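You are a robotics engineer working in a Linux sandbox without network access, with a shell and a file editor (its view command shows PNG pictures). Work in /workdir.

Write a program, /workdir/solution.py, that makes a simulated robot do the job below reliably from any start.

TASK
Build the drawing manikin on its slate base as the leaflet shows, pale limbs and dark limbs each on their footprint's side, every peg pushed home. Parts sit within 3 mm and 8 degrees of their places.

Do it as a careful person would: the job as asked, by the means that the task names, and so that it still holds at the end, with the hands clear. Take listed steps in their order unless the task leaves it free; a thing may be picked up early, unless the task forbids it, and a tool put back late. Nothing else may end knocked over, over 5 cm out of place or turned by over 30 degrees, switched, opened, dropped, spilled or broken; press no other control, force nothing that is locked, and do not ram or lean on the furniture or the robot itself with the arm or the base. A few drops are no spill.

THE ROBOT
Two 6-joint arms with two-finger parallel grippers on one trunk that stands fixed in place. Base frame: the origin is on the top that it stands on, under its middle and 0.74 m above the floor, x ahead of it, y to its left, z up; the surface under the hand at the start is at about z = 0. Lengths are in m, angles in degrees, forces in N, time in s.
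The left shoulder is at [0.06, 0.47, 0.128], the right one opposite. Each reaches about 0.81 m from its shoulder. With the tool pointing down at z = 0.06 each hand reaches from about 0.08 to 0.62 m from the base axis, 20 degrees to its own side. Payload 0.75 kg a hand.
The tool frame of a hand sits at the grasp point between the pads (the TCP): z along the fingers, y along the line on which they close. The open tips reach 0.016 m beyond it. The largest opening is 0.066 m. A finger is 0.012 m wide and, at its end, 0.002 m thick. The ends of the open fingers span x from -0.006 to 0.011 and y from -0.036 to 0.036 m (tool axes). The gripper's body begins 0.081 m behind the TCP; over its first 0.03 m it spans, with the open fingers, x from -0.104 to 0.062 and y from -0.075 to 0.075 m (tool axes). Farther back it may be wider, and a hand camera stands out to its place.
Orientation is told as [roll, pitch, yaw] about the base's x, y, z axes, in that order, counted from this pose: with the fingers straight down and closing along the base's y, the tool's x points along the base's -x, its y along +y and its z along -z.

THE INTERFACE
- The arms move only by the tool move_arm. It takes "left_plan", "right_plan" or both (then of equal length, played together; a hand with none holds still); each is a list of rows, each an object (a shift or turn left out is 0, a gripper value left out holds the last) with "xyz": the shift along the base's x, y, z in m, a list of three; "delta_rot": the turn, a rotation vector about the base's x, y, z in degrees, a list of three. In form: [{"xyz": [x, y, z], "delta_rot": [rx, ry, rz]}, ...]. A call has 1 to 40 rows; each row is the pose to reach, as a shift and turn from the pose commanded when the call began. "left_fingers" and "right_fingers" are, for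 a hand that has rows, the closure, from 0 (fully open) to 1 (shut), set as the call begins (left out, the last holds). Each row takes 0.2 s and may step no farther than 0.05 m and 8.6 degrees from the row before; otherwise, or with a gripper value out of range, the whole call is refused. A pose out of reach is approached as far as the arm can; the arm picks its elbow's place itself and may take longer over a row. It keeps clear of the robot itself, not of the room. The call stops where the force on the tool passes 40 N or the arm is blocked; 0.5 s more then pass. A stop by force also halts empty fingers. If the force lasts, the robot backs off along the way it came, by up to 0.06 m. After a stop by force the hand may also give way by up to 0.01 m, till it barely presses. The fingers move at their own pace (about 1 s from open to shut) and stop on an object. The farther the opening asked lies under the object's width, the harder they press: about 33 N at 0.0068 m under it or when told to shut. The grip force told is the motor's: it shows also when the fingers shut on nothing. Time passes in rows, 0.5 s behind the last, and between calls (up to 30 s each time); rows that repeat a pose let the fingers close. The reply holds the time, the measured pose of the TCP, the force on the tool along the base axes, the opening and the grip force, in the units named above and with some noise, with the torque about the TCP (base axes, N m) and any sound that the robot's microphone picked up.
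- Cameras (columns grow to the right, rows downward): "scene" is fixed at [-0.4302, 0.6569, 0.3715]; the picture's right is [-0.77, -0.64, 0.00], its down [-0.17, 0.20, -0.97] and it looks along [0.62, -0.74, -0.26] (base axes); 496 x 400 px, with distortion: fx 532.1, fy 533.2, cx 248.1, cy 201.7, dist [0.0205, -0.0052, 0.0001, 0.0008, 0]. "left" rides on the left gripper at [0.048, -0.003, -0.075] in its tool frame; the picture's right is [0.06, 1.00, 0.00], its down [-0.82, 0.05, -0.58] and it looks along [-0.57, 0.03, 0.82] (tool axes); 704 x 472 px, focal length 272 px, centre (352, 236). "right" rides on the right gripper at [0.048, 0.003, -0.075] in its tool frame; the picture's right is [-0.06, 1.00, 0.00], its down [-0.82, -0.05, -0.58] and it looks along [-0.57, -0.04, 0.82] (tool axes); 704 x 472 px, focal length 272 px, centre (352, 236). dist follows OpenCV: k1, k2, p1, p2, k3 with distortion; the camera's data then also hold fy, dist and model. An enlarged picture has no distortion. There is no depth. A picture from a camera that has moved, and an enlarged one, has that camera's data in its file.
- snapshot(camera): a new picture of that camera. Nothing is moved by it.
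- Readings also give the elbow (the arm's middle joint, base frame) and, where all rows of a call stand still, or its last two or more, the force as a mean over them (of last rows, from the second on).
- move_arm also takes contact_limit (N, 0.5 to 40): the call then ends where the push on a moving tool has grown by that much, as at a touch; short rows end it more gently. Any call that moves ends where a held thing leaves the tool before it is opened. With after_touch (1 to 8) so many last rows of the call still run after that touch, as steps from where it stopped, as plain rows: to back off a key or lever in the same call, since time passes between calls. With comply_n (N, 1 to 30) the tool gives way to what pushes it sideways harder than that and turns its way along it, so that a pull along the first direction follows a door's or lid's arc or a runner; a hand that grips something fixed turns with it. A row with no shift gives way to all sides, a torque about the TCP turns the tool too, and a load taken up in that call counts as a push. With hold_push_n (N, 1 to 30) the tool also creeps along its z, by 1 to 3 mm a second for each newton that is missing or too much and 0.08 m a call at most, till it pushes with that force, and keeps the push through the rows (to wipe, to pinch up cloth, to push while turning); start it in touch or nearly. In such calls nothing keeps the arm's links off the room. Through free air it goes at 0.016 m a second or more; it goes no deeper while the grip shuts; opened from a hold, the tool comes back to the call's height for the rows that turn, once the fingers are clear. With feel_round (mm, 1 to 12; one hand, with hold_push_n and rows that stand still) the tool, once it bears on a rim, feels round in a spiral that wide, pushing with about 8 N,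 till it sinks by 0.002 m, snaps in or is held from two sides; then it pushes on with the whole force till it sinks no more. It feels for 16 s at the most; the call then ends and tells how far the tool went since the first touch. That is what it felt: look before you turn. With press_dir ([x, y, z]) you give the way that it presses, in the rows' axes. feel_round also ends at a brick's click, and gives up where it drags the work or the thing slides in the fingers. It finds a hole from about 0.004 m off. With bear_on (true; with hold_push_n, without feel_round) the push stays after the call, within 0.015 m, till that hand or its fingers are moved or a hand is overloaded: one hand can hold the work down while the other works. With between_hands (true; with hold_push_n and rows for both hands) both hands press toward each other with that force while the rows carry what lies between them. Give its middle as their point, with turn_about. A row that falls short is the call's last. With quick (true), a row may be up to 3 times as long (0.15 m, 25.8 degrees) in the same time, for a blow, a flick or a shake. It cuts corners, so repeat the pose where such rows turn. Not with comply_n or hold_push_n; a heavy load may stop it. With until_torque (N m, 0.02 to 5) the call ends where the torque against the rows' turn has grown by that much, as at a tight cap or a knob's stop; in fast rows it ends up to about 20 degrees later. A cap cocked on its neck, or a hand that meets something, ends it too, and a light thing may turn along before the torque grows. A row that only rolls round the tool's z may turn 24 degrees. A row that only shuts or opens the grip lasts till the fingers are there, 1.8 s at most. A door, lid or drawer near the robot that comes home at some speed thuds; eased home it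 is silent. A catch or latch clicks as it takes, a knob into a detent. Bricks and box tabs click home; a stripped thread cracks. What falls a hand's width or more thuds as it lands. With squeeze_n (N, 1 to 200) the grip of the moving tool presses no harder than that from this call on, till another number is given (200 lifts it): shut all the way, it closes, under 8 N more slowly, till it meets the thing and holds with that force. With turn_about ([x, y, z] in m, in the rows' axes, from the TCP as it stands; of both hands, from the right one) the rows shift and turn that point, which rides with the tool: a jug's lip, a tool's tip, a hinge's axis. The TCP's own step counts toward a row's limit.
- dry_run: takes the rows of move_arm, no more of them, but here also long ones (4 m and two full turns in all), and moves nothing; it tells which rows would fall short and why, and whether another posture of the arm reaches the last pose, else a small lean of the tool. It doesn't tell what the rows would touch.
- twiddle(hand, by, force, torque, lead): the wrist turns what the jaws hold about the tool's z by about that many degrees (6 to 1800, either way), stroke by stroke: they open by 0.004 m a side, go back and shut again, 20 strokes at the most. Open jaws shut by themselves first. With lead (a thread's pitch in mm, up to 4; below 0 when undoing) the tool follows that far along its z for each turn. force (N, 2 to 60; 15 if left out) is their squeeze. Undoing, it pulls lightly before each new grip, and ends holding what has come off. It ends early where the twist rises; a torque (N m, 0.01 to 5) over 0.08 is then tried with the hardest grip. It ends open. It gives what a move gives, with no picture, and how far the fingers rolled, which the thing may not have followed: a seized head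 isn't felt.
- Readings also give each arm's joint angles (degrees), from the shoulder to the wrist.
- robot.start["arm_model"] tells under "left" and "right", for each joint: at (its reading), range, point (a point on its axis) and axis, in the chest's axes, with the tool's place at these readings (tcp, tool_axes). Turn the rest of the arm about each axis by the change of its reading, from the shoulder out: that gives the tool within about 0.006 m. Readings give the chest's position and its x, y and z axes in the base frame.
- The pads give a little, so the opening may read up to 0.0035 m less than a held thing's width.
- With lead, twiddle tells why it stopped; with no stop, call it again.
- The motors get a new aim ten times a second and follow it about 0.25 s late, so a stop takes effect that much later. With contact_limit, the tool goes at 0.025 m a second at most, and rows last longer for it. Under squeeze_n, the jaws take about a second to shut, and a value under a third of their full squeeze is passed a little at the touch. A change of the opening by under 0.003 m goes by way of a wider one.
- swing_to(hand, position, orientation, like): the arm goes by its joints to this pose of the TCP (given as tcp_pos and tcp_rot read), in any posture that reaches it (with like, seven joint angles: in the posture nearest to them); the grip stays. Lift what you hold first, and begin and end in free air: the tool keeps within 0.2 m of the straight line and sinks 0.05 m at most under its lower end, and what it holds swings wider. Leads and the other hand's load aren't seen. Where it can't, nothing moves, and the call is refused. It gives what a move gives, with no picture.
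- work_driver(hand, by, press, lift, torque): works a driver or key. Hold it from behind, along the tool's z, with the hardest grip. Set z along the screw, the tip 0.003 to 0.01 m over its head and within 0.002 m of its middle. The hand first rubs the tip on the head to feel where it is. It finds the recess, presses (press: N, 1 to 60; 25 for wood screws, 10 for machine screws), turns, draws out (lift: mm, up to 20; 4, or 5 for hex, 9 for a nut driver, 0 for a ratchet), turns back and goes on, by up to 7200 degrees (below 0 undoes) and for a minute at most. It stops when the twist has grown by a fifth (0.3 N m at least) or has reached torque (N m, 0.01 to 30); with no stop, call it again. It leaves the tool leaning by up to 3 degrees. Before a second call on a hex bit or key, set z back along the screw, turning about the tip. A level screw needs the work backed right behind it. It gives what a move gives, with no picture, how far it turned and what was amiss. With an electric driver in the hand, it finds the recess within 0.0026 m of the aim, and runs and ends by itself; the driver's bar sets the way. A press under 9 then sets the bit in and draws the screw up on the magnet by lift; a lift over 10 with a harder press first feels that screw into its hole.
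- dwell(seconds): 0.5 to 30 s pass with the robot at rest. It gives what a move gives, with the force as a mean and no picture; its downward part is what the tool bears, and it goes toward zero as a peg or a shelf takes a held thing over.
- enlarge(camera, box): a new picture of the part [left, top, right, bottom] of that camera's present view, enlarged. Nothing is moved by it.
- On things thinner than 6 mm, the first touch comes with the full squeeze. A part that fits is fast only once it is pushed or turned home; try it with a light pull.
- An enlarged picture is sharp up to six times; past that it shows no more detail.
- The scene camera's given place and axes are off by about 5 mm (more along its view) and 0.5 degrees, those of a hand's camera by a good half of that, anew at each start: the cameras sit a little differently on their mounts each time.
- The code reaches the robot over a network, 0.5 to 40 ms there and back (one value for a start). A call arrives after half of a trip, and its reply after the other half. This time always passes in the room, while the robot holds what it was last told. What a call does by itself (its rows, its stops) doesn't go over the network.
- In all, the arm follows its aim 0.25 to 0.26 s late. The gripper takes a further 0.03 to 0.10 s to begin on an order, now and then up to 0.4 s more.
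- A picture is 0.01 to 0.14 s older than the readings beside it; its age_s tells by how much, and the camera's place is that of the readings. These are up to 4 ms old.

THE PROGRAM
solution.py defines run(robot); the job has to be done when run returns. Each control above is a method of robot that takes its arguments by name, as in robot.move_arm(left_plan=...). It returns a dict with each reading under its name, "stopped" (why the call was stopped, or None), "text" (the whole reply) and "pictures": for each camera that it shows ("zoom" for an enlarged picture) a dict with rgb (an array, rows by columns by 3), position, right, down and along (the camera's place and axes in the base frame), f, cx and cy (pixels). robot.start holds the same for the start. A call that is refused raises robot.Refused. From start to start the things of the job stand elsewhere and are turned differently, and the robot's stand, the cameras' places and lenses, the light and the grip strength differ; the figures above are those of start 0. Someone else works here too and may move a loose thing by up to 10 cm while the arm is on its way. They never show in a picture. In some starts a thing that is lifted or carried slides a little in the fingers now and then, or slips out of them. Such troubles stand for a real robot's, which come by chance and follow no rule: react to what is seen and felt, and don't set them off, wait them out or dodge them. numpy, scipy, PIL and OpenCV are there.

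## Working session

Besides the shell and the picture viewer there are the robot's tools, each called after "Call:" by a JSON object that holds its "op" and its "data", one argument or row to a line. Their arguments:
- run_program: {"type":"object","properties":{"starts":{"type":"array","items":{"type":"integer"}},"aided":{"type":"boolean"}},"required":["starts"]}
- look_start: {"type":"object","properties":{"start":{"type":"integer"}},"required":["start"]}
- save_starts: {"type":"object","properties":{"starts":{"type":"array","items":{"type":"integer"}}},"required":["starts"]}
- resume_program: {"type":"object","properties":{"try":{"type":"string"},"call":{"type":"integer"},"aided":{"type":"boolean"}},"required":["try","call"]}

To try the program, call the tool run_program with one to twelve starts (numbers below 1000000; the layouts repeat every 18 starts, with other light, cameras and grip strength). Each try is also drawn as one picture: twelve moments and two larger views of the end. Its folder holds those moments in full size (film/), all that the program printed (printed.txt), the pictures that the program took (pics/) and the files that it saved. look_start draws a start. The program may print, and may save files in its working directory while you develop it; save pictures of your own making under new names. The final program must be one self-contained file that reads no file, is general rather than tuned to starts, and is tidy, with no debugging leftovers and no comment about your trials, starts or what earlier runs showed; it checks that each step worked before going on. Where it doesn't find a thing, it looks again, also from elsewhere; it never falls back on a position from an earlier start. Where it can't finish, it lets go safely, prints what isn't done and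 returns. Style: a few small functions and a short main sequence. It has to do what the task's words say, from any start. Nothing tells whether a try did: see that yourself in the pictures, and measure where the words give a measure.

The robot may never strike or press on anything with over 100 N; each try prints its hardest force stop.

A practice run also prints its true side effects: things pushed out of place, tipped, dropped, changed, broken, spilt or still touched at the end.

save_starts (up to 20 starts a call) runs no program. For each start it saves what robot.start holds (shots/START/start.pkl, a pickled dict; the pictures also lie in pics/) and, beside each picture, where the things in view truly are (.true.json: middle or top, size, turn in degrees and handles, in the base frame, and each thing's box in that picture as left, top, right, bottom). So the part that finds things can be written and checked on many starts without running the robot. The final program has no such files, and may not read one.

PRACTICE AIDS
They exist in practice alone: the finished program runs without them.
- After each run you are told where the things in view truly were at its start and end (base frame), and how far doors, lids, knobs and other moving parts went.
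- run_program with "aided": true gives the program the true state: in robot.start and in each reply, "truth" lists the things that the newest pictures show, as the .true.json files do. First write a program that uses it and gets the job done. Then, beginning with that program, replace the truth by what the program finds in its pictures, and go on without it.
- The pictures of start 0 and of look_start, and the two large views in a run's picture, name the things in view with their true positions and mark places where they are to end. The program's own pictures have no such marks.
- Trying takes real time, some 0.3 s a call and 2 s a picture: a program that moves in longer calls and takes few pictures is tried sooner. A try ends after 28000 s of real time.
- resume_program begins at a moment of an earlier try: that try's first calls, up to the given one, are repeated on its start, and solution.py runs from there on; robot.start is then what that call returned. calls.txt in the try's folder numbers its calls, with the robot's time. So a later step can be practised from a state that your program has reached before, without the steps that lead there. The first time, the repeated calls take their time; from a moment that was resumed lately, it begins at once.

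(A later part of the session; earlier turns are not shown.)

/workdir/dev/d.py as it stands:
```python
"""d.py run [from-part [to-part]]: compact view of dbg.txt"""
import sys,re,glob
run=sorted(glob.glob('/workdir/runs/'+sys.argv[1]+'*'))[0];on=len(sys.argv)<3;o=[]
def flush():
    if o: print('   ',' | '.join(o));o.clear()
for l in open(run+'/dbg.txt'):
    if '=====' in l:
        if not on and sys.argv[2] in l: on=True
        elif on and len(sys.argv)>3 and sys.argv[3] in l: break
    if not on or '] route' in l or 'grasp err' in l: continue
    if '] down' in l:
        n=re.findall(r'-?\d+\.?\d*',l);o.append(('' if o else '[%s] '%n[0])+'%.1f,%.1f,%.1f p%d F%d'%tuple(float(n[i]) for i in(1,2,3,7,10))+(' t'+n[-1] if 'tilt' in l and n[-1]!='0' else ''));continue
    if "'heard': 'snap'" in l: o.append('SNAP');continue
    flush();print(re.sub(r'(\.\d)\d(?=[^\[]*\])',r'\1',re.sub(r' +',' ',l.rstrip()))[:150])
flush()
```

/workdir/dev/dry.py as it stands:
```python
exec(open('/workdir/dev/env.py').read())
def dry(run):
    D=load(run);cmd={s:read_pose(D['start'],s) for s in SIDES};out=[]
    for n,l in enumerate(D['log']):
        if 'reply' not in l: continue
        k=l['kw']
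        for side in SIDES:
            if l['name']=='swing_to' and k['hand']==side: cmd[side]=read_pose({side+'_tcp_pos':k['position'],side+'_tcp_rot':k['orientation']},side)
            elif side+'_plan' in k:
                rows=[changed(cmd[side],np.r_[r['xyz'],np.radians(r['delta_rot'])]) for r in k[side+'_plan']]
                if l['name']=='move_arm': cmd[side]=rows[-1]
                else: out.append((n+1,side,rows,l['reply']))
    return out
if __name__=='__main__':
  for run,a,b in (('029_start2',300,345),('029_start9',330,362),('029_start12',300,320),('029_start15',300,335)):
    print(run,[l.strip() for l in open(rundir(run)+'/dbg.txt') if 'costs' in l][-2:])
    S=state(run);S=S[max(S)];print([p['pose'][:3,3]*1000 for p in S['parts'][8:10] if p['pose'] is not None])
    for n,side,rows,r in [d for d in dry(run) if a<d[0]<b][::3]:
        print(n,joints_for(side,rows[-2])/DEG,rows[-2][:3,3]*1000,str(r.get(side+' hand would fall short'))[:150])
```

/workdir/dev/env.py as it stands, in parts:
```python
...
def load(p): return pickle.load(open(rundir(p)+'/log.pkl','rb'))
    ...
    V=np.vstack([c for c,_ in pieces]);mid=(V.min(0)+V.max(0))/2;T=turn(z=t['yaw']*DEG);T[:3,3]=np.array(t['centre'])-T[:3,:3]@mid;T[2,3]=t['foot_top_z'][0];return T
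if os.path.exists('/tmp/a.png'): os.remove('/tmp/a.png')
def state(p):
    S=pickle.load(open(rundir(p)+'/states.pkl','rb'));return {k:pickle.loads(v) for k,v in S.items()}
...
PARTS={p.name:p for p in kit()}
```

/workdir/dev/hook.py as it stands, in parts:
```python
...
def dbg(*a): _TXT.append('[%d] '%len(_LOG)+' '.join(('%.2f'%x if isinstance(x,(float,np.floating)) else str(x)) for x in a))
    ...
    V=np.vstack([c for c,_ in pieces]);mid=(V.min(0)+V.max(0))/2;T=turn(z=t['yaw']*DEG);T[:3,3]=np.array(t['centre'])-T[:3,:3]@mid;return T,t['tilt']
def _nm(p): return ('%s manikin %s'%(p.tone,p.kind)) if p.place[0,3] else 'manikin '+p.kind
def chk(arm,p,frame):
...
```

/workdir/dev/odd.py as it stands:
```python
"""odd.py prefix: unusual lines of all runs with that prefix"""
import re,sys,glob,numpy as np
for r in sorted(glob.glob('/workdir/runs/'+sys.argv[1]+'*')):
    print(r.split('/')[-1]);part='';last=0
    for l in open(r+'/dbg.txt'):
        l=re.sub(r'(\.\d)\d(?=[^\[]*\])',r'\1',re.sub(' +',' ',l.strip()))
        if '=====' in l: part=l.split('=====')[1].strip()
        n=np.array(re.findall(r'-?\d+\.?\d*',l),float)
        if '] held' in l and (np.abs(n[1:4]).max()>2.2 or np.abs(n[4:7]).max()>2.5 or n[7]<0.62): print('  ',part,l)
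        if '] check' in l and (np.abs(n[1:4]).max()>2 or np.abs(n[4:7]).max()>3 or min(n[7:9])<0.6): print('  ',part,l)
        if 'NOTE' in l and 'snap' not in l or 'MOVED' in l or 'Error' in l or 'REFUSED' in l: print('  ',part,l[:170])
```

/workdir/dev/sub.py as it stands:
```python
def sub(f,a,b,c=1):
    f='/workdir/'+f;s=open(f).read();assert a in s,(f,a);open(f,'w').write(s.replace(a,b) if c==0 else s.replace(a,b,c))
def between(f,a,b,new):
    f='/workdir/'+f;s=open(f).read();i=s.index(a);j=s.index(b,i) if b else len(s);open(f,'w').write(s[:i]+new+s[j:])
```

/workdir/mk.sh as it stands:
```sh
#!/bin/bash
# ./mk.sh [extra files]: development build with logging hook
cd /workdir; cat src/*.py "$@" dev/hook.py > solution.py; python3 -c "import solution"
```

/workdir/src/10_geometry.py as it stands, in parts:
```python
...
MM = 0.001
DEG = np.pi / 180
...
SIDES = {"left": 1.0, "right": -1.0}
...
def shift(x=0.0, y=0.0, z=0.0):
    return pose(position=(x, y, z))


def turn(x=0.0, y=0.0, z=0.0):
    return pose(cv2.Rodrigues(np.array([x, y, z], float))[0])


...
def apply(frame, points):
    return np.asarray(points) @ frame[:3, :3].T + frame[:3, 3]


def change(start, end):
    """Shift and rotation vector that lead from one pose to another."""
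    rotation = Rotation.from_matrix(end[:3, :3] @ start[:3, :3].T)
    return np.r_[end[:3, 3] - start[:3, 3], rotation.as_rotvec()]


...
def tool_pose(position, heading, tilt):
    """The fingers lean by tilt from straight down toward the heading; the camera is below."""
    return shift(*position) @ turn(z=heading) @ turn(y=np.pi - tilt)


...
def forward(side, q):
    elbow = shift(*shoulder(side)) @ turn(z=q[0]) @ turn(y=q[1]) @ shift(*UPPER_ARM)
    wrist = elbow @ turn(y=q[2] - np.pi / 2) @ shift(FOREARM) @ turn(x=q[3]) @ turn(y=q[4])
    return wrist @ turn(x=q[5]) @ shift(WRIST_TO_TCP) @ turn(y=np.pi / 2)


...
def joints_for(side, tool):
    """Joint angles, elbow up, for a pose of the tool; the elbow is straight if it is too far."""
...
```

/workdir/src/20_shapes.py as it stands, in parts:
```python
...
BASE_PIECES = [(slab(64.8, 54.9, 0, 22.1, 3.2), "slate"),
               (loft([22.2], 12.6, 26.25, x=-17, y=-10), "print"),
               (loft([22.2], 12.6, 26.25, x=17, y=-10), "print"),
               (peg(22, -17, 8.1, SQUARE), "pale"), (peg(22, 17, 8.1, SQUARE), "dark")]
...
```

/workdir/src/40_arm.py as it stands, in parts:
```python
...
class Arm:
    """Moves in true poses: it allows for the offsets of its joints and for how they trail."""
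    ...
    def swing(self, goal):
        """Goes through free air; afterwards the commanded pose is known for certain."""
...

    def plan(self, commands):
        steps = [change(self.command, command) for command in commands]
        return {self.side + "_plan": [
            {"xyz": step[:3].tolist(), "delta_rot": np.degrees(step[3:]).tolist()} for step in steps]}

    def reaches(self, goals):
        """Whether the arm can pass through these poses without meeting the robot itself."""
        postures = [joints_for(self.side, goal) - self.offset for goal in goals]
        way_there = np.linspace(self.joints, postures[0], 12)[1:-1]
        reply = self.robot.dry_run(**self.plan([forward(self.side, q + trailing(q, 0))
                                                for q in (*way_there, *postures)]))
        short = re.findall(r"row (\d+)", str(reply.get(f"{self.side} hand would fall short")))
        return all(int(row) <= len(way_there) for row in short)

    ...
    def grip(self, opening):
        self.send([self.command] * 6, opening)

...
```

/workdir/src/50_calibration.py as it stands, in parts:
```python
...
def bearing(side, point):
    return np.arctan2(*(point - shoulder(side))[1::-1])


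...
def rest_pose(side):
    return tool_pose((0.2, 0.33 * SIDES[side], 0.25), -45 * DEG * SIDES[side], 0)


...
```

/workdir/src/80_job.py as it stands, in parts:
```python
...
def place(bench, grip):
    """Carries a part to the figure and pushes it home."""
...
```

```bash
cd /workdir && python3 dev/d.py 029_start0 "dark forearm" "pale hand" | cut -c1-400 | grep -v "costs\|locate"; python3 dev/d.py 029_start3 "dark forearm" "pale hand" | cut -c1-400 | grep -v "costs\|locate\|held" | head -32
```

```text
[474] ===== dark forearm 474
[475] grip right 20.00 [ 74.2 -8.9 144.0 -10.1 25.6 21.2] [65.9 -7.7 81.2 -1.0 86.5 1.9]
[483] width 16.60 17.50
[486] figure [-1.1 -0.1 -0.0 -0.3 -0.3 0.1] 0.74
[486] carrier [ 0.1 0.4 -1.1 0.8 0.1 0.2] 0.77
[486] held [ 1. 0.0 -0.1 0.3 0.3 -0.1] 0.91
[488] figure [-0.0 -0.1 0.1 0.0 0.0 -0.0] 0.73
[488] carrier [ 0.1 0.2 -0.8 0.9 0.2 0.1 ] 0.78
[488] held [ 0.0 0.0 -0.0 -0.0 -0. 0.0] 0.91
    [489] -0.9,-0.0,16.9 p0 F4 | -0.1,0.3,14.3 p0 F10 | 0.4,-0.1,14.3 p0 F2 | 0.0,1.3,10.5 p1 F1 | -0.0,-0.7,8.2 p1 F9 t1 | 0.7,-0.6,7.1 p1 F10 t2 | 0.8,-1.7,5.9 p1 F11 t2 | 0.1,-0.1,1.8 p1 F5 t5 | -0.7,0.9,-2.3 p1 F7 t5
[499] figure [-0.2 -0.1 -1.0 0.2 -0.1 0.1] 0.50
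[499] carrier [-0.1 0.0 -0.1 -0.0 0. 0.0] 0.25
[499] held [ 0.0 0.0 -0.0 -0.0 0.0 0.0] 0.91
[499] gap [ 0.1 1.6 -1.7] TRUE [ -0.9 -0.3 -2.7 -17. ] tilt 1
[500] NOTE move_arm {'heard': 'thud, thud'}
[501] MOVED dark manikin forearm [0.29, -0.21, 0.08] [0.23, -0.38, 0.08] -101.00 56.00 92
[502] check [ 0.4 -0.1 0.2 0.1 0.3 0.0] 0.77 0.03 TRUE [ 221.9 -16.7 -330.7 127. ] tilt 92
[466] ===== dark forearm 466
[467] grip right 20.00 [ 67.9 -8.2 143.1 4.6 25.1 -9.4] [75.7 -0.1 72.1 1.7 88.3 -4.5]
[475] width 16.30 17.50
[478] figure [-1.6 -4.2 -1.0 0.1 0.0 -0.7] 0.68
[478] carrier [-0.0 0.2 -0.4 0.2 -0.1 -0.0] 0.79
[480] figure [-0.3 0.8 -1.1 -0. 0.0 -0.2] 0.69
[480] carrier [ 0.0 0.1 -0.4 0.3 -0.1 0.1] 0.77
    [481] -0.7,-0.1,16.5 p0 F5 | -0.7,0.3,13.5 p0 F9 | 0.4,0.9,12.3 p0 F10 | 0.1,-0.4,10.4 p0 F10 | 0.8,0.1,9.5 p0 F6 | -0.3,-0.5,7.7 p0 F8 | -0.4,-0.4,5.9 p0 F9 | -0.3,-0.1,3.5 p0 F9 | 0.6,-0.7,1.5 p0 F9 t1 | -0.1,0.3,0.7 p0 F10 | -0.0,0.2,0.6 p0 F6 | -0.0,0.2,0.4 p0 F6 | -0.2,-0.8,-1.4 p0 F13 t1
[495] figure [ 0.7 -0.3 -2.6 0.3 -0.0 0.5] 0.69
[495] carrier [ 0.0 0.0 -0.3 -0. -0.0 -0.0] 0.79
[495] gap [-0.6 -3.1 1.3] TRUE [ 3.2 3.2 -3.7 18. ] tilt 3
[498] figure [-1.4 -0.8 3.0 -0.2 0.1 -1.1 ] 0.55
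[498] carrier [-0.0 -0.1 -0.0 -0.1 0.0 0.1] 0.29
[500] figure [-0.4 2.0 1.2 -0.4 0.0 -0.4 ] 0.60
[500] carrier [ 1.3 0.8 1.6 0.4 -0.1 1.5] 0.57
    [501] 1.2,0.3,13.4 p0 F-2 t1 | 0.1,-0.2,10.5 p0 F10 t1 | 0.4,-0.7,9.7 p0 F11 t1 | 0.2,-0.3,8.3 p0 F7 t1 | -0.1,-0.6,7.5 p0 F9 t1 | -0.4,-0.4,3.8 p0 F7 t1 | 0.1,-1.0,3.2 p0 F11 | -0.1,-0.4,0.4 p0 F8 | -0.1,-0.3,-0.3 p0 F6 | -0.1,-0.5,-1.5 p0 F5 t1
[512] figure [-0.4 0.3 0.6 -0.1 -0.1 -0.0] 0.69
[512] carrier [ 0.1 0.1 0.0 -0. -0. -0. ] 0.26
[512] gap [ 1.5 -2.9 -0.8] TRUE [-4.8 2.6 -0.7 19. ] tilt 11
[513] NOTE move_arm {'heard': 'thud'}
[514] MOVED dark manikin upper arm [0.15, -0.37, 0.09] [0.13, -0.41, 0.04] -76.00 -65.00 115
[515] figure [ 0.4 -0.8 -0.2 0.1 -0.1 0.5] 0.46
[515] carrier [ 0.4 -0.4 -0.6 -0.1 0.0 0.4 ] 0.10
[517] figure [-0.1 1. -0.0 -0.1 0.0 -0.2] 0.52
[517] carrier [ 0.2 0.8 -0.0 -0.1 0.0 -0.3] 0.12
    [518] 0.1,-0.1,13.4 p0 F6 | -0.5,0.4,11.2 p0 F8 | -0.2,0.6,9.5 p0 F8 | 1.2,-0.6,7.2 p0 F8 | -0.6,0.8,3.6 p0 F8 | 0.1,0.5,-1.0 p0 F7
[525] figure [ 0.6 -0.4 -0.7 0.2 -0.0 0.5] 0.62
[525] carrier [ 0.1 0.1 0.1 -0.0 -0. 0.0] 0.24
[525] gap [-0.1 1.0 -1.5] TRUE [-2.5 1.1 -2.7 18. ] tilt 0
[526] NOTE move_arm {'heard': 'thud'}
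[528] check [-1.1 -1.3 0.0 0.1 0.4 -0.8] 0.68 0.33 TRUE [ 47.4 53.5 -330.7 -44. ] tilt 92
```

```bash
cd /workdir
python3 dev/ov.py 029_start2 2 0.9 p38 f0 ; python3 - <<'E'
exec(open('/workdir/dev/env.py').read().replace("os.remove('/tmp/a.png')","pass"))
import re,collections
for r in sorted(glob.glob('runs/02[89]_*')):
    S=state(r)
    if not S: continue
    S=S[min(S)];print(r[5:],[(np.round(p['pose'][:2,3]*1000),round(1000*np.hypot(p['pose'][0,3]-.06,abs(p['pose'][1,3])-.47))) for p in S['parts'][8:10] if p['pose'] is not None])
C=collections.defaultdict(list)
for r in sorted(glob.glob('runs/02[89]_*')):
    if r.endswith('29_start8'): continue
    t=open(r+'/dbg.txt').read().split('=====')[1:]
    for s in t:
        name=re.sub(r'pale |dark | \d+','',s.split('\n')[0]).strip();n=len(re.findall(r'held .*\n\[\d+\] down',s))
        if n: C[name].append(n)
for k,v in C.items(): print(k,np.bincount(v)[1:])
E
```

```text
028_start0 [(array([ 52., 250.]), 220)]
028_start10 [(array([ 88., 292.]), 180)]
028_start12 [(array([ 43., 248.]), 223)]
028_start13 [(array([ 88., 320.]), 152)]
028_start5 [(array([  95., -270.]), 203)]
028_start6 [(array([ 38., 320.]), 151), (array([  52., -291.]), 180)]
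028_start7 [(array([ 61., 301.]), 169), (array([  79., -302.]), 169)]
029_start0 [(array([ 53., 251.]), 220), (array([  43., -339.]), 132)]
029_start1 [(array([ 63., 273.]), 197), (array([  54., -337.]), 133)]
029_start11 [(array([ 89., 302.]), 170), (array([  57., -303.]), 167)]
029_start12 [(array([ 44., 250.]), 221), (array([  79., -351.]), 120)]
029_start14 [(array([ 49., 299.]), 172), (array([  62., -319.]), 151)]
029_start15 [(array([ 50., 289.]), 181), (array([  67., -347.]), 123)]
029_start2 [(array([ 63., 246.]), 224), (array([  62., -343.]), 127)]
029_start3 [(array([ 40., 301.]), 170), (array([  51., -335.]), 135)]
029_start4 [(array([ 52., 329.]), 141), (array([ 106., -286.]), 190)]
029_start5 [(array([ 26., 331.]), 143), (array([  95., -270.]), 203)]
029_start8 [(array([ 48., 301.]), 169), (array([  69., -271.]), 199)]
029_start9 [(array([ 66., 336.]), 134), (array([  46., -255.]), 215)]
foot [34]
shin [34]
thigh [33  1]
pelvis [16  1]
chest [12  1  2  0  0  1]
neck [12  2  1]
head [8 1]
upper arm [14  2  0  0  0  1]
forearm [14  1  1]
hand [14  1  1]
```

View /tmp/a.png

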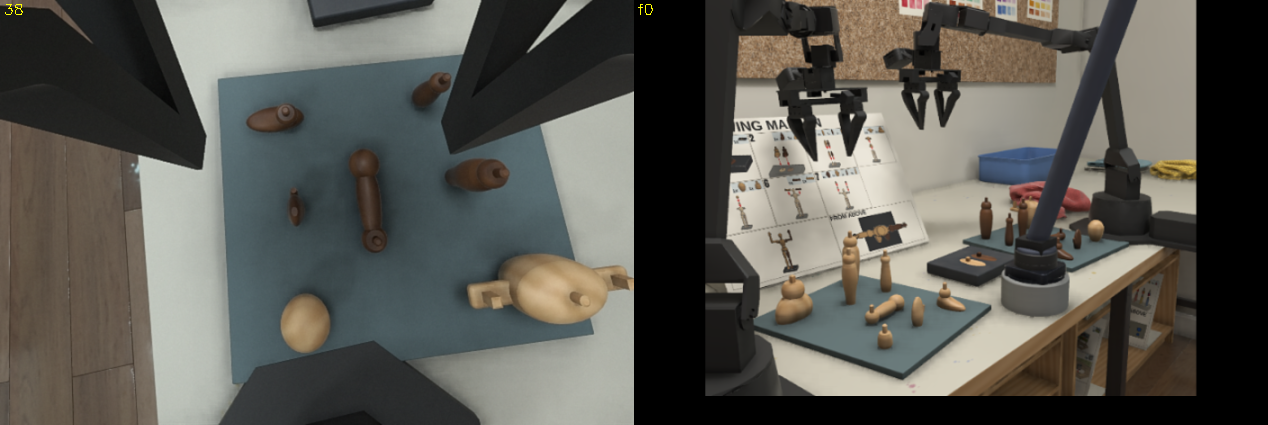

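```bash
cd /workdir && cat > dev/x5.py <<'E'
def run(robot):
    arm=Arm(robot,'right');arm.swing(rest_pose('right'));R={}
    for op in (66,40):
        arm.grip(op*MM)
        for tilt in (0,15,25,35,45,55):
            row=[]
            for head in (0,45,70,90,110,130,150,165):
                def T(r,z): return tool_pose((0.06,-0.47+r,z),(90+head)*DEG,tilt*DEG)@shift(-3.5*MM,0,-8.3*MM)
                q=[joints_for('right',T(0.24,0.15)),joints_for('right',T(0.24,0.035))]+[joints_for('right',T(r*MM,0.035)) for r in range(180,95,-4)]
                q=[*np.linspace(arm.joints,q[0],12)[1:-1],*q]
                rep=robot.dry_run(**arm.plan([forward('right',x) for x in q]))
                s=str(rep.get('right hand would fall short'));m=re.findall(r'row (\d+)',s)
                k=int(m[0]) if m else 0
                row.append('%3d%s(%d)'%(180-4*(k-13) if k else 0,'B' if 'body' in s else 'J'+s.split('joint ')[1][0] if 'joint' in s else '?',q[k-1][2]/DEG))
                R[s.split('(')[1].split(';')[0].split(':')[1] if k else '']=1
            dbg(op,tilt,' '.join(row))
    dbg(list(R));dbg(rep['text'])
E
./mk.sh dev/x5.py
```

```text
(no output)
```

Call:
{"op": "run_program", "data": {
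  "starts": [2],
  "aided": true
}}

```text
start 2: the program ran to its end; ended at 11 s after 99 calls; force stops 0; side effects: none; picture: runs/030_start2/film.png
truly, at the start (base frame, m): manikin base middle [0.158, -0.058, 0.015], turned -89.0 degrees; pale manikin upper arm middle [0.127, 0.187, 0.022], turned 99.0 degrees; pale manikin forearm middle [0.192, 0.122, 0.042], turned -81.0 degrees; pale manikin hand middle [0.073, 0.176, 0.028], turned -81.0 degrees; dark manikin upper arm middle [0.119, -0.273, 0.022], turned -94.0 degrees; dark manikin forearm middle [0.179, -0.204, 0.042], turned -94.0 degrees; dark manikin hand middle [0.064, -0.267, 0.028], turned 86.0 degrees; manikin pelvis middle [0.22, 0.268, 0.039], turned -81.0 degrees; pale manikin foot middle [0.073, 0.109, 0.027], turned -81.0 degrees; pale manikin shin middle [0.197, 0.189, 0.051], turned -81.0 degrees; pale manikin thigh middle [0.256, 0.137, 0.053], turned -81.0 degrees; dark manikin foot middle [0.059, -0.199, 0.027], turned -94.0 degrees; dark manikin shin middle [0.189, -0.27, 0.051], turned -94.0 degrees; dark manikin thigh middle [0.244, -0.214, 0.053], turned -94.0 degrees; manikin chest middle [0.218, -0.347, 0.045], turned -4.0 degrees; manikin neck middle [0.062, 0.249, 0.023], turned -81.0 degrees
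truly, at the end (base frame, m): manikin base middle [0.158, -0.058, 0.015], turned -89.0 degrees; pale manikin upper arm middle [0.127, 0.187, 0.022], turned 99.0 degrees; pale manikin forearm middle [0.192, 0.122, 0.042], turned -81.0 degrees; pale manikin hand middle [0.073, 0.176, 0.028], turned -81.0 degrees; dark manikin upper arm middle [0.119, -0.273, 0.022], turned -94.0 degrees; dark manikin forearm middle [0.179, -0.204, 0.042], turned -94.0 degrees; dark manikin hand middle [0.064, -0.267, 0.028], turned 86.0 degrees; manikin pelvis middle [0.22, 0.268, 0.039], turned -81.0 degrees; pale manikin foot middle [0.073, 0.109, 0.027], turned -81.0 degrees; pale manikin shin middle [0.197, 0.189, 0.051], turned -81.0 degrees; pale manikin thigh middle [0.256, 0.137, 0.053], turned -81.0 degrees; dark manikin foot middle [0.059, -0.199, 0.027], turned -94.0 degrees; dark manikin shin middle [0.189, -0.27, 0.051], turned -94.0 degrees; dark manikin thigh middle [0.244, -0.214, 0.053], turned -94.0 degrees; manikin chest middle [0.218, -0.347, 0.045], turned -4.0 degrees; manikin neck middle [0.062, 0.249, 0.023], turned -81.0 degrees
```

```bash
cd /workdir && cat runs/030_start2/dbg.txt | cut -c1-700
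```

```text
[10] 66 0 124B(158) 164B(152) 168B(151) 164B(152) 168B(152) 160B(153) 188J6(125) 192J6(124)
[18] 66 15 140B(164) 176B(156) 168B(154) 164B(152) 160B(149) 144B(150) 188J6(117) 192J6(116)
[26] 66 25 180B(165) 180B(159) 168B(155) 164B(150) 152B(148) 140B(147) 188J6(113) 192J6(112)
[34] 66 35 180B(171) 180B(162) 168B(155) 160B(150) 144B(146) 132B(144) 188J6(109) 192J6(108)
[42] 66 45 180B(178) 180B(164) 180B(153) 160B(148) 144B(143) 132B(141) 188J6(106) 192J6(104)
[50] 66 55 180J3(185) 180B(165) 180B(152) 160B(145) 140B(141) 132B(137) 188J6(103) 192J6(102)
[59] 40 0 128B(157) 156B(153) 152B(154) 152B(154) 160B(153) 152B(154) 188J6(125) 192J6(124)
[67] 40 15 144B(163) 164B(158) 152B(156) 152B(153) 148B(151) 140B(151) 188J6(117) 192J6(116)
[75] 40 25 180B(165) 172B(160) 152B(157) 148B(153) 144B(149) 128B(149) 188J6(113) 192J6(112)
[83] 40 35 180B(171) 176B(162) 156B(157) 148B(151) 136B(148) 124B(146) 188J6(109) 192J6(108)
[91] 40 45 180B(178) 180B(164) 180B(153) 160B(148) 128B(146) 124B(142) 188J6(106) 192J6(104)
[99] 40 55 180J3(185) 180B(165) 180B(152) 160B(145) 128B(143) 128B(138) 188J6(103) 192J6(102)
[99] [" the arm would meet the robot's body", ' joint 6 at its end ', ' joint 3 at its end ']
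[99] right hand would fall short: row 10, 11, 12, 13, 14, 15, 16, 17, 18, 19, 20, 21, 22, 23, 24, 25, 26, 27, 28, 29, 30, 31, 32, 33, 34 (row 10: joint 6 at its end (1 is at the shoulder); short by 0.004 m and 32.0 degrees; no clear posture reaches the last pose from here)
[99] real 43.70 cpu 2.01
```

```bash
cd /workdir && python3 - <<'E'
__name__='x'
exec(open('dev/dry.py').read())
D=load('030');print([(j['at'],j['range']) for j in D['start']['arm_model']['right']['joints']] if 'joints' in D['start']['arm_model']['right'] else D['start']['arm_model']['right'])
for n,side,rows,r in [d for d in dry('029_start2') if 333<d[0]<346]+[d for d in dry('029_start0') if 330<d[0]<380][-6:]:
    print(n,joints_for(side,rows[-4])[3:]/DEG,joints_for(side,rows[-2])/DEG,round(np.arccos(-rows[-2][2,2])/DEG),str(r.get(side+' hand would fall short'))[14:100])
for n,side,rows,r in dry('030')[30:32]: print([round(joints_for(side,x)[5]/DEG) for x in rows[6:14]],r['text'][:40],r['text'][150:260])
E
```

```text
{'at': [51.24, 13.71, 0.0, 66.65, 0.09, 100.48, 50.91], 'range': [[-175.0, 175.0], [-104.0, 70.0], [0.0, 0.0], [2.0, 178.0], [-175.0, 175.0], [-105.0, 126.0], [-175.0, 175.0]], 'point': [[0.06, -0.47, -0.048], [0.06, -0.47, 0.0], [0.06, -0.47, 0.0], [0.1407, -0.3695, 0.2774], [0.2642, -0.2157, 0.3109], [0.3259, -0.1388, 0.3276], [0.3248, -0.1399, 0.2229]], 'axis': [[0.0, 0.0, 1.0], [-0.7798, 0.626, 0.0], [0.0, 0.0, 0.0], [-0.7798, 0.626, 0.0], [0.6172, 0.7688, 0.1676], [-0.78, 0.6258, 0.0015], [-0.0103, -0.0104, -0.9999]], 'slides': [False, False, False, False, False, False, False], 'tcp': [0.3239, -0.1409, 0.1279], 'tool_axes': [[-0.9999, -0.0052, 0.0095], [-0.0053, 0.9999, -0.0104], [-0.0095, -0.0104, -0.9999]]}
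334 [ -5.57 102.87 168.64] [102.6   -4.99 142.61  -6.86  77.45 170.92] 36  (row 12: the arm would meet the robot's body; short by 0.036 m and 0.0 degrees; no cl
335 [  10.39  102.97 -165.71] [  73.93   -4.83  142.38   11.57   77.58 -167.83] 36 , 14 (row 11: joint 6 at its end (1 is at the shoulder); short by 0.002 m and 23.0 deg
336 [ -9.85 104.65 164.18] [111.16  -2.44 142.7  -12.06  78.89 167.59] 40  (row 12: the arm would meet the robot's body; short by 0.045 m and 0.0 degrees; no cl
337 [  15.07  107.79 -162.54] [  64.29    2.02  140.4    17.26   81.9  -165.89] 47  (row 12: the arm would meet the robot's body; short by 0.014 m and 0.0 degrees; no cl
338 [  18.88  106.27 -157.75] [  56.19   -0.19  143.51   22.13   79.89 -162.19] 47  (row 12: the arm would meet the robot's body; short by 0.027 m and 0.0 degrees; no cl
339 [-10.24 107.62 165.65] [112.35   1.8  140.78 -12.57  81.67 169.17] 45  (row 12: the arm would meet the robot's body; short by 0.044 m and 0.0 degrees; no cl
340 [   9.99  100.29 -164.37] [  74.98   -9.13  144.6    11.07   74.67 -166.5 ] 32 , 14 (row 11: joint 6 at its end (1 is at the shoulder); short by 0.002 m and 24.0 deg
341 [-14.   106.08 160.9 ] [120.46  -0.5  144.01 -17.44  79.61 165.5 ] 45  (row 12: the arm would meet the robot's body; short by 0.052 m and 0.0 degrees; no cl
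342 [-14.34 109.08 162.63] [121.84   3.81 142.32 -17.97  82.22 167.45] 50  (row 12: the arm would meet the robot's body; short by 0.053 m and 0.0 degrees; no cl
343 [  19.22  109.29 -159.4 ] [  54.86    4.1   141.79   22.66   82.53 -164.05] 52  (row 12: the arm would meet the robot's body; short by 0.021 m and 0.0 degrees; no cl
344 [  15.39  111.04 -163.66] [  63.34    6.19  138.5    17.67   84.71 -167.18] 51  (row 12: the arm would meet the robot's body; short by 0.011 m and 0.0 degrees; no cl
345 [-10.56 110.85 166.83] [113.35   5.98 138.91 -13.    84.46 170.52] 50  (row 12: the arm would meet the robot's body; short by 0.042 m and 0.0 degrees; no cl
346 [-14.68 100.66 164.65] [116.48  -4.2  142.2  -16.31  75.11 167.49] 36 : the arm would meet the robot's body; short by 0.006 m and 0.0 degrees; another postu
347 [   5.5   100.7  -162.69] [  81.44   -4.13  142.1     7.09   75.17 -165.47] 34 , 13, 14 (row 10: joint 6 at its end (1 is at the shoulder); short by 0.003 m and 43.0
[-102, -117, -131, -146, -161, -165, -167, -167] right hand would fall short: row 11, 12, s end (1 is at the shoulder); short by 0.003 m and 27.0 degrees; no clear posture reaches the last pose from h
[-108, -124, -139, -155, -170, -172, -174, -174] right hand would fall short: row 10, 11, t its end (1 is at the shoulder); short by 0.003 m and 34.0 degrees; no clear posture reaches the last pose fr
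```

```bash
cd /workdir && python3 - <<'E'
exec(open('dev/sub.py').read())
between('src/40_arm.py','    def plan(self, commands):','    def reaches(','''    def plan(self, commands):
        rows, turned = [], np.zeros(3)
        for command in commands:
            step, short_way = np.split(change(self.command, command), 2)
            long_way = short_way * (1 - 2 * np.pi / max(np.linalg.norm(short_way), 1e-9))
            turned = min(short_way, long_way, key=lambda way: np.linalg.norm(way - turned))
            rows.append({"xyz": step.tolist(), "delta_rot": np.degrees(turned).tolist()})
        return {self.side + "_plan": rows}

''')
E
cat > dev/x5.py <<'E'
def run(robot):
    arm=Arm(robot,'right');arm.swing(rest_pose('right'));R={}
    for op,z in ((43,.035),(32,.051),(30,.019)):
        arm.grip(op*MM)
        for tilt in (-25,-12,25,35,45,55):
            row=[]
            for head in ((0,20,40) if tilt<0 else (105,120,135,150,165,-120,-135,-150)):
                def T(r,z): return tool_pose((0.06,-0.47+r,z),(90+head)*DEG,tilt*DEG)@shift(-3.5*MM,0,-8.3*MM)
                q=[joints_for('right',T(0.24,0.15)),joints_for('right',T(0.24,z))]+[joints_for('right',T(r*MM,z)) for r in range(160,95,-3)]
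                q=[*np.linspace(arm.joints,q[0],12)[1:-1],*q]
                rep=robot.dry_run(**arm.plan([forward('right',x) for x in q]))
                s=str(rep.get('right hand would fall short'));m=re.findall(r'row (\d+)',s)
                k=int(m[0]) if m else 0
                row.append('%3d%s'%(160-3*(k-13) if k else 0,'B' if 'body' in s else 'J'+s.split('joint ')[1][0] if 'joint' in s else '?'))
            dbg(op,tilt,' '.join(row))
E
./mk.sh dev/x5.py
```

```text
(no output)
```

Call:
{"op": "run_program", "data": {
  "starts": [2],
  "aided": true
}}

```text
start 2: the program ran to its end; ended at 14 s after 118 calls; force stops 0; side effects: none; picture: runs/031_start2/film.png
truly, at the start (base frame, m): manikin base middle [0.158, -0.058, 0.015], turned -89.0 degrees; pale manikin upper arm middle [0.127, 0.187, 0.022], turned 99.0 degrees; pale manikin forearm middle [0.192, 0.122, 0.042], turned -81.0 degrees; pale manikin hand middle [0.073, 0.176, 0.028], turned -81.0 degrees; dark manikin upper arm middle [0.119, -0.273, 0.022], turned -94.0 degrees; dark manikin forearm middle [0.179, -0.204, 0.042], turned -94.0 degrees; dark manikin hand middle [0.064, -0.267, 0.028], turned 86.0 degrees; manikin pelvis middle [0.22, 0.268, 0.039], turned -81.0 degrees; pale manikin foot middle [0.073, 0.109, 0.027], turned -81.0 degrees; pale manikin shin middle [0.197, 0.189, 0.051], turned -81.0 degrees; pale manikin thigh middle [0.256, 0.137, 0.053], turned -81.0 degrees; dark manikin foot middle [0.059, -0.199, 0.027], turned -94.0 degrees; dark manikin shin middle [0.189, -0.27, 0.051], turned -94.0 degrees; dark manikin thigh middle [0.244, -0.214, 0.053], turned -94.0 degrees; manikin chest middle [0.218, -0.347, 0.045], turned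 -4.0 degrees; manikin neck middle [0.062, 0.249, 0.023], turned -81.0 degrees
truly, at the end (base frame, m): manikin base middle [0.158, -0.058, 0.015], turned -89.0 degrees; pale manikin upper arm middle [0.127, 0.187, 0.022], turned 99.0 degrees; pale manikin forearm middle [0.192, 0.122, 0.042], turned -81.0 degrees; pale manikin hand middle [0.073, 0.176, 0.028], turned -81.0 degrees; dark manikin upper arm middle [0.119, -0.273, 0.022], turned -94.0 degrees; dark manikin forearm middle [0.179, -0.204, 0.042], turned -94.0 degrees; dark manikin hand middle [0.064, -0.267, 0.028], turned 86.0 degrees; manikin pelvis middle [0.22, 0.268, 0.039], turned -81.0 degrees; pale manikin foot middle [0.073, 0.109, 0.027], turned -81.0 degrees; pale manikin shin middle [0.197, 0.189, 0.051], turned -81.0 degrees; pale manikin thigh middle [0.256, 0.137, 0.053], turned -81.0 degrees; dark manikin foot middle [0.059, -0.199, 0.027], turned -94.0 degrees; dark manikin shin middle [0.189, -0.27, 0.051], turned -94.0 degrees; dark manikin thigh middle [0.244, -0.214, 0.053], turned -94.0 degrees; manikin chest middle [0.218, -0.347, 0.045], turned -4.0 degrees; manikin neck middle [0.062, 0.249, 0.023], turned -81.0 degrees
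```

```bash
cd /workdir && cat runs/031_start2/dbg.txt | cut -c1-700
```

```text
[5] 43 -25 115B 121B 133B
[8] 43 -12 115B 127B 142B
[16] 43 25 148B 139B 127B 121B 109B 148B 142B 130B
[24] 43 35 142B 130B 124B 118B 112B 142B 133B 127B
[32] 43 45 133B 130B 124B 118B 112B 139B 130B 127B
[40] 43 55 133B 130B 127B 121B 121J6 133B 130B 127B
[44] 32 -25 115B 121B 127B
[47] 32 -12 115B 124B 133B
[55] 32 25 139B 133B 124B 118B 112B 139B 136B 127B
[63] 32 35 133B 127B 124B 118B 115B 136B 130B 124B
[71] 32 45 130B 127B 124B 118B 115B 133B 127B 124B
[79] 32 55 127B 127B 124B 118B 118B 130B 127B 124B
[83] 30 -25 109B 118B 130B
[86] 30 -12 118B 130B 142B
[94] 30 25 142B 133B 124B 115B 109B 145B 136B 130B
[102] 30 35 145B 127B 118B 112B 106B 139B 130B 124B
[110] 30 45 136B 124B 118B 109B 109B 133B 124B 121B
[118] 30 55 142B 121B 115B 106B 130J6 130B 124B 118B
[118] real 46.57 cpu 2.50
```

```bash
cd /workdir
python3 - <<'E'
exec(open('dev/env.py').read())
for run,a,b,side,nm in (('029_start9',279,285,'right','manikin chest'),('029_start11',377,384,'left','pale manikin upper arm')):
    D=load(run)
    for n in range(a,b):
        l=D['log'][n-1];r=l['reply'];print(n,l['name'],len(l['kw'].get(side+'_plan',[])),r.get('t'),r.get(side+'_tcp_pos'),r.get(side+'_width'),r.get(side+'_grip_force'),[(t['centre'],t['yaw'],t['tilt']) for t in r.get('truth',[]) if t['name']==nm])
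E
python3 dev/ov.py 029_start11 3 0.6 p385 p389 p395 396 402 404
```

```text
279 move_arm 1 401.5 [0.2105, -0.2671, 0.0443] 0.06 0.1 [([0.208, -0.258, 0.045], -3.0, 0)]
280 move_arm 6 403.6 [0.2105, -0.2672, 0.0453] 0.0363 33.0 [([0.208, -0.259, 0.045], -3.0, 0)]
281 move_arm 11 406.0 [0.2277, -0.2647, 0.1129] 0.0 25.7 [([0.209, -0.25, 0.045], -1.0, 0)]
282 snapshot 0 None None None None [([0.209, -0.25, 0.045], -1.0, 0)]
283 swing_to 0 406.7 [0.2275, -0.2649, 0.1126] 0.0 25.9 [([0.209, -0.25, 0.045], -1.0, 0)]
284 move_arm 7 408.6 [0.2529, -0.266, 0.1693] 0.0 25.4 [([0.209, -0.25, 0.045], -1.0, 0)]
377 move_arm 5 513.9 [0.1372, 0.1977, 0.0311] 0.046 0.1 [([0.141, 0.227, 0.022], 85.0, 0)]
378 move_arm 6 516.1 [0.1365, 0.1978, 0.0307] 0.0224 28.4 [([0.141, 0.228, 0.022], 85.0, 0)]
379 move_arm 11 518.8 [0.1382, 0.2041, 0.1401] 0.0196 0.0 [([0.129, 0.226, 0.034], -79.0, 146)]
380 move_arm 13 519.9 [0.1412, 0.1976, 0.148] 0.0 19.9 [([0.12, 0.243, 0.018], -92.0, 115)]
381 snapshot 0 None None None None [([0.12, 0.243, 0.018], -92.0, 115)]
382 move_arm 7 521.9 [0.1453, 0.2139, 0.2089] 0.0 20.3 [([0.12, 0.243, 0.018], -92.0, 115)]
383 move_arm 10 524.5 [0.2044, 0.326, 0.2534] 0.0 20.5 [([0.12, 0.243, 0.018], -92.0, 115)]
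```

View /tmp/a.png

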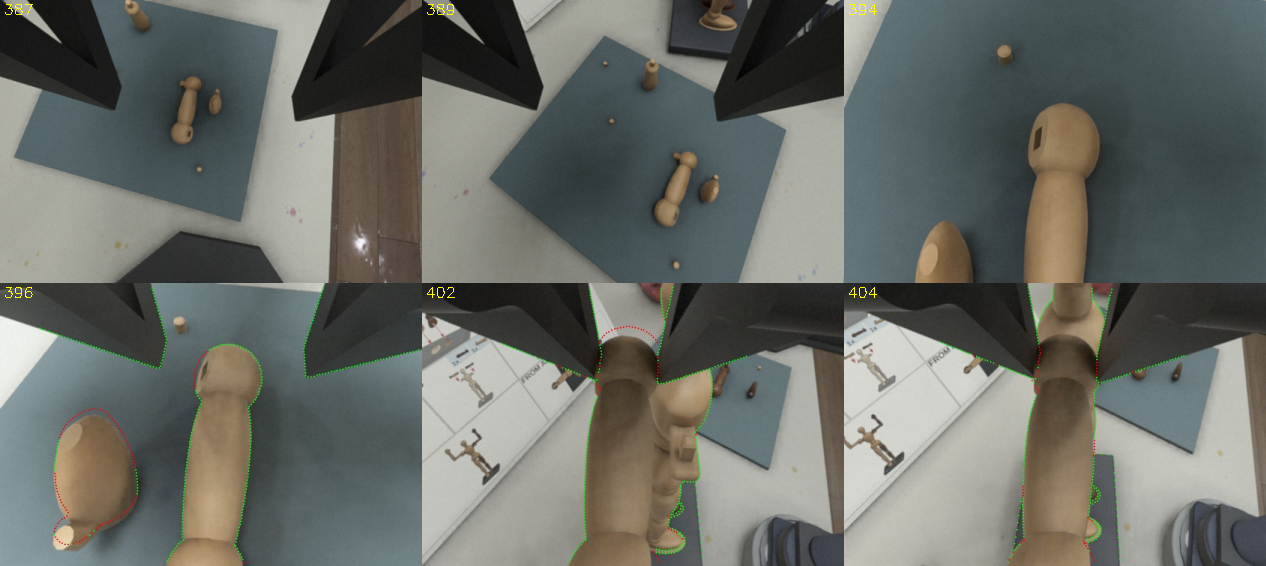

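```bash
cd /workdir && cat > dev/miss.py <<'E'
"""miss.py prefix: the descents that did not go home"""
import re,sys,glob
for r in sorted(glob.glob('/workdir/runs/'+sys.argv[1]+'*')):
    if r.split('_')[-1] in sys.argv[2:]: continue
    for s in open(r+'/dbg.txt').read().split('=====')[1:]:
        tries=[];o=None
        for l in s.split('\n'):
            n=re.findall(r'-?\d+\.?\d*',l)
            if '] down' in l:
                if o is None or float(n[3])>last+2 and seen: o=['[%s]'%n[0]];tries.append(o)
                o.append('%.1f,%.1f,%.1f p%d F%d'%tuple(float(n[i]) for i in(1,2,3,7,10))+(' t'+n[-1] if 'tilt' in l and n[-1]!='0' else '')+'|');last=float(n[3]);seen=False
            if '] gap' in l and o: o.append('GAP %.1f,%.1f,%.1f '%tuple(float(x) for x in n[1:4])+re.sub(' +',' ',l[l.find('TRUE'):] if 'TRUE' in l else ''));last=-9 if float(n[3])>8.5 else last
            if '] held' in l: seen=True
        for o in tries[:-1]: print(r.split('_')[-1],s.split('\n')[0],o[0],*o[1:][-7:])
E
python3 dev/miss.py 029 start8 start11
```

```text
start0  pelvis 214 [247] 0.2,-0.2,12.0 p0 F2| 0.6,0.5,9.6 p1 F4| -0.2,-0.0,9.9 p1 F5| 0.4,-0.5,9.7 p2 F0| 0.0,0.3,9.7 p2 F8| 0.0,0.1,9.8 p2 F10| GAP -0.2,1.2,9.8 TRUE [-0.9 0.3 10.8 0. ] tilt 1
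start0  neck 305 [320] 0.3,0.6,11.3 p0 F10| 0.3,0.7,11.1 p0 F10| -0.3,0.2,10.9 p1 F7| -0.1,-0.0,10.8 p2 F-2| 0.0,0.5,10.9 p2 F12| 0.0,-0.1,10.8 p2 F-2| GAP -0.2,1.2,10.3 TRUE [ -2.2 -0.3 10.8 -97. ] tilt 1
start0  dark hand 532 [547] 0.2,-0.0,12.8 p0 F11| 0.7,0.6,10.0 p1 F13| -0.1,0.1,7.9 p1 F12| -0.8,-0.5,4.0 p1 F12| -0.8,-0.5,-0.3 p1 F11| -0.0,0.6,-3.1 p0 F11| GAP 2.0,1.0,-2.9 TRUE [ 0. 1.2 -1.5 -2. ] tilt 2
start0  dark hand 532 [563] -0.4,-0.3,6.3 p0 F12| 0.3,0.3,3.0 p0 F7| -0.0,-0.4,0.4 p0 F11| 0.3,0.0,-0.1 p0 F11| 0.1,-0.1,-0.5 p0 F12| -0.3,0.5,-2.0 p0 F7| GAP 0.6,2.0,-2.5 TRUE [-1.6 -0.4 -0.5 -2. ] tilt 2
start1  pale hand 485 [499] 0.1,-0.2,4.9 p0 F12| -0.1,0.0,3.0 p0 F13| -0.3,0.6,1.2 p0 F13| -0.5,0.7,0.6 p0 F12| -0.6,0.9,0.2 p0 F13| 0.1,0.1,-1.4 p0 F-1 t1| GAP -0.8,-3.0,-3.1 TRUE [ 0.5 2.4 -2.5 11. ] tilt 1
start14  dark upper arm 377 [394] -0.3,0.3,18.6 p0 F2| 0.2,-0.6,15.2 p1 F4| 0.3,-0.6,15.0 p1 F8| -0.1,-1.1,14.8 p2 F11| -0.3,-1.3,14.7 p2 F-5 t1| 0.4,0.1,14.7 p2 F-1| GAP -0.5,-1.2,14.7 TRUE [ 1. -0.7 15.1 0. ] tilt 0
start15  neck 277 [293] -1.3,-1.4,10.9 p0 F9| -0.3,0.7,10.8 p0 F10| -0.0,0.7,10.8 p1 F-5 t1| -0.2,-0.1,10.7 p2 F10| -0.1,0.4,10.7 p2 F9| -0.1,0.4,10.3 p2 F2| GAP 0.1,-0.4,8.9 TRUE [-2.2 0.4 9.8 87. ] tilt 0
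start15  neck 277 [306] -1.0,-0.4,10.8 p0 F9| 0.5,0.7,11.0 p0 F9 t1| -0.1,-0.6,10.8 p1 F-7| 0.5,0.8,10.8 p2 F10 t1| -0.5,-0.1,10.6 p2 F4| -0.0,0.0,10.7 p2 F9| GAP -1.6,1.9,11.8 TRUE [-3. 1.1 12.8 87. ] tilt 1
start2  chest 245 [260] 0.8,-0.7,10.1 p0 F8| 0.8,0.7,9.9 p0 F12| 0.6,0.6,9.8 p1 F2| 0.1,-0.5,9.9 p2 F4| 0.2,-0.1,9.9 p2 F1| 0.1,0.0,9.9 p2 F13| GAP -0.2,-1.4,10.6 TRUE [ 2. -1. 10.8 1. ] tilt 0
start2  chest 245 [276] 0.4,-0.2,9.7 p0 F8| 0.6,-0.1,9.8 p0 F5 t1| 0.7,0.2,9.7 p1 F6 t1| 0.2,0.1,9.7 p2 F4 t1| -0.7,0.1,9.7 p2 F5 t1| 0.5,-0.5,9.6 p2 F3| GAP -0.7,-1.1,10.1 TRUE [ 2. -1. 10.8 1. ] tilt 0
start3  pale forearm 421 [435] 1.2,0.8,13.6 p0 F6| 0.9,0.3,11.5 p0 F8| -0.4,-0.4,11.2 p0 F9| 1.0,1.2,8.5 p1 F6 t2| -0.0,-0.2,4.5 p1 F7 t5| -1.4,-0.4,-1.4 p1 F8 t5| GAP -0.1,-1.4,-5.1 TRUE [ 1.7 -2.2 -2.7 7. ] tilt 0
start3  dark forearm 466 [481] -0.3,-0.1,3.5 p0 F9| 0.6,-0.7,1.5 p0 F9 t1| -0.1,0.3,0.7 p0 F10| -0.0,0.2,0.6 p0 F6| -0.0,0.2,0.4 p0 F6| -0.2,-0.8,-1.4 p0 F13 t1| GAP -0.6,-3.1,1.4 TRUE [ 3.2 3.2 -3.7 18. ] tilt 3
start3  dark forearm 466 [501] -0.1,-0.6,7.5 p0 F9 t1| -0.4,-0.4,3.8 p0 F7 t1| 0.1,-1.0,3.2 p0 F11| -0.1,-0.4,0.4 p0 F8| -0.1,-0.3,-0.3 p0 F6| -0.1,-0.5,-1.5 p0 F5 t1| GAP 1.5,-2.9,-0.9 TRUE [-4.8 2.6 -0.7 19. ] tilt 11
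start4  dark upper arm 378 [394] 0.3,0.7,15.4 p0 F11| -0.1,-1.0,15.4 p0 F-1 t1| -0.3,-0.2,15.4 p1 F11| 0.6,-0.4,15.0 p2 F4 t1| 0.9,-0.5,14.9 p2 F9 t1| 0.4,-0.2,15.0 p2 F2 t1| GAP 2.0,-0.7,14.8 TRUE [ 2.1 2.4 15. 0. ] tilt 1
start9  chest 271 [300] -0.2,0.1,8.4 p8 F11| 0.5,0.2,8.4 p9 F17 t1| -0.3,-0.2,8.5 p10 F17 t1| 0.2,-0.3,8.2 p11 F22| 0.1,-0.5,8.1 p12 F31| 0.2,-0.8,8.2 p12 F13 t1| GAP -2.1,-0.1,9.2 TRUE [ 0.3 -2. 10.8 0. ] tilt 1
start9  chest 271 [326] 0.1,-0.8,8.4 p4 F11| -0.0,-0.4,8.4 p5 F9| 0.2,-0.4,8.4 p6 F6| 0.5,-0.2,8.4 p7 F26| -0.1,-0.4,8.6 p8 F8| 0.6,-0.5,8.5 p9 F8 t1| GAP -1.9,0.2,9.5 TRUE [-0.8 -1.1 10.8 0. ] tilt 1
```

```bash
cd /workdir && cat > dev/bias.py <<'E'
"""bias.py glob: true minus believed offset of part from seat in the free descent (forward, left, up of the hand)"""
exec(open('/workdir/dev/env.py').read())
import collections
def tp(t,pieces):
    V=np.vstack([c for c,_ in pieces]);mid=(V.min(0)+V.max(0))/2;T=turn(z=t['yaw']*DEG);T[:3,3]=np.array(t['centre'])-T[:3,:3]@mid;return T
def nm(p): return ('%s manikin %s'%(p.tone,p.kind)) if p.place[0,3] else 'manikin '+p.kind
R=collections.defaultdict(list)
for r in sorted(glob.glob('/workdir/runs/'+sys.argv[1]+'*')):
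    if r.endswith(('29_start8','29_start11')): continue
    D=load(r);T={};TT=[]
    for l in D['log']:
        now={t['name']:t for t in l.get('reply',{}).get('truth',[])};T.update(now);TT.append((dict(T),now))
    for s in open(r+'/dbg.txt').read().split('=====')[1:]:
        p=PARTS[re.sub(r' \d+','',s.split('\n')[0]).strip()];E=[]
        for l in s.split('\n'):
            n=np.array(re.findall(r'-?\d+\.?\d*',l),float)
            if '] grip' in l: side=l.split()[2]
            if '] gap' in l: break
            if '] down' in l and n[3]>p.peg_length*1e3+0.5:
                T,now=TT[int(n[0])-1]
                if nm(p) not in now or (p.carrier and nm(p.carrier) not in now): continue
                B=tp(T['manikin base'],BASE_PIECES);seat=(B@p.place)[:3,3]
                if p.carrier: seat=seat+tp(T[nm(p.carrier)],p.carrier.pieces)[:3,3]-(B@p.carrier.place)[:3,3]
                e=(tp(T[nm(p)],p.pieces)[:3,3]-seat)*1e3-n[1:4];E.append(apply(turn(z=-bearing(side,seat)),e)*[1,SIDES[side],1])
        if E: R[p.name].append(np.mean(E,0))
for k,v in R.items(): print('%15s'%k,len(v),np.mean(v,0),np.std(v,0))
E
python3 dev/bias.py "02[89]"
```

```text
      pale foot 16 [ 0.36  0.02 -0.49] [0.44 0.32 0.41]
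      dark foot 16 [-0.46 -0.17  0.45] [0.86 0.72 0.34]
      pale shin 16 [0.13 0.01 0.32] [0.42 0.44 0.45]
      dark shin 16 [-0.04 -0.15  0.25] [0.95 1.1  0.32]
     pale thigh 16 [-0.43  0.03  0.17] [0.77 0.51 0.82]
     dark thigh 16 [-0.84  0.38  0.29] [0.89 0.78 0.68]
         pelvis 16 [-0.15 -0.03 -0.29] [0.76 0.52 0.78]
          chest 15 [-0.32  0.19 -0.37] [1.16 0.78 0.89]
           neck 13 [-1.05 -0.08 -0.76] [0.58 0.6  0.44]
 pale upper arm 8 [-0.57  0.57 -0.69] [0.44 0.52 0.47]
 dark upper arm 8 [-0.86  0.22 -0.09] [0.72 0.95 0.58]
   pale forearm 8 [-0.61  0.43 -0.42] [0.71 0.66 0.59]
   dark forearm 8 [-0.63  0.11 -1.07] [0.65 1.12 1.21]
      pale hand 8 [-0.3  -0.14  0.11] [0.57 0.33 0.63]
      dark hand 7 [ 13.21 -38.95  94.57] [ 22.31  74.71 149.83]
```

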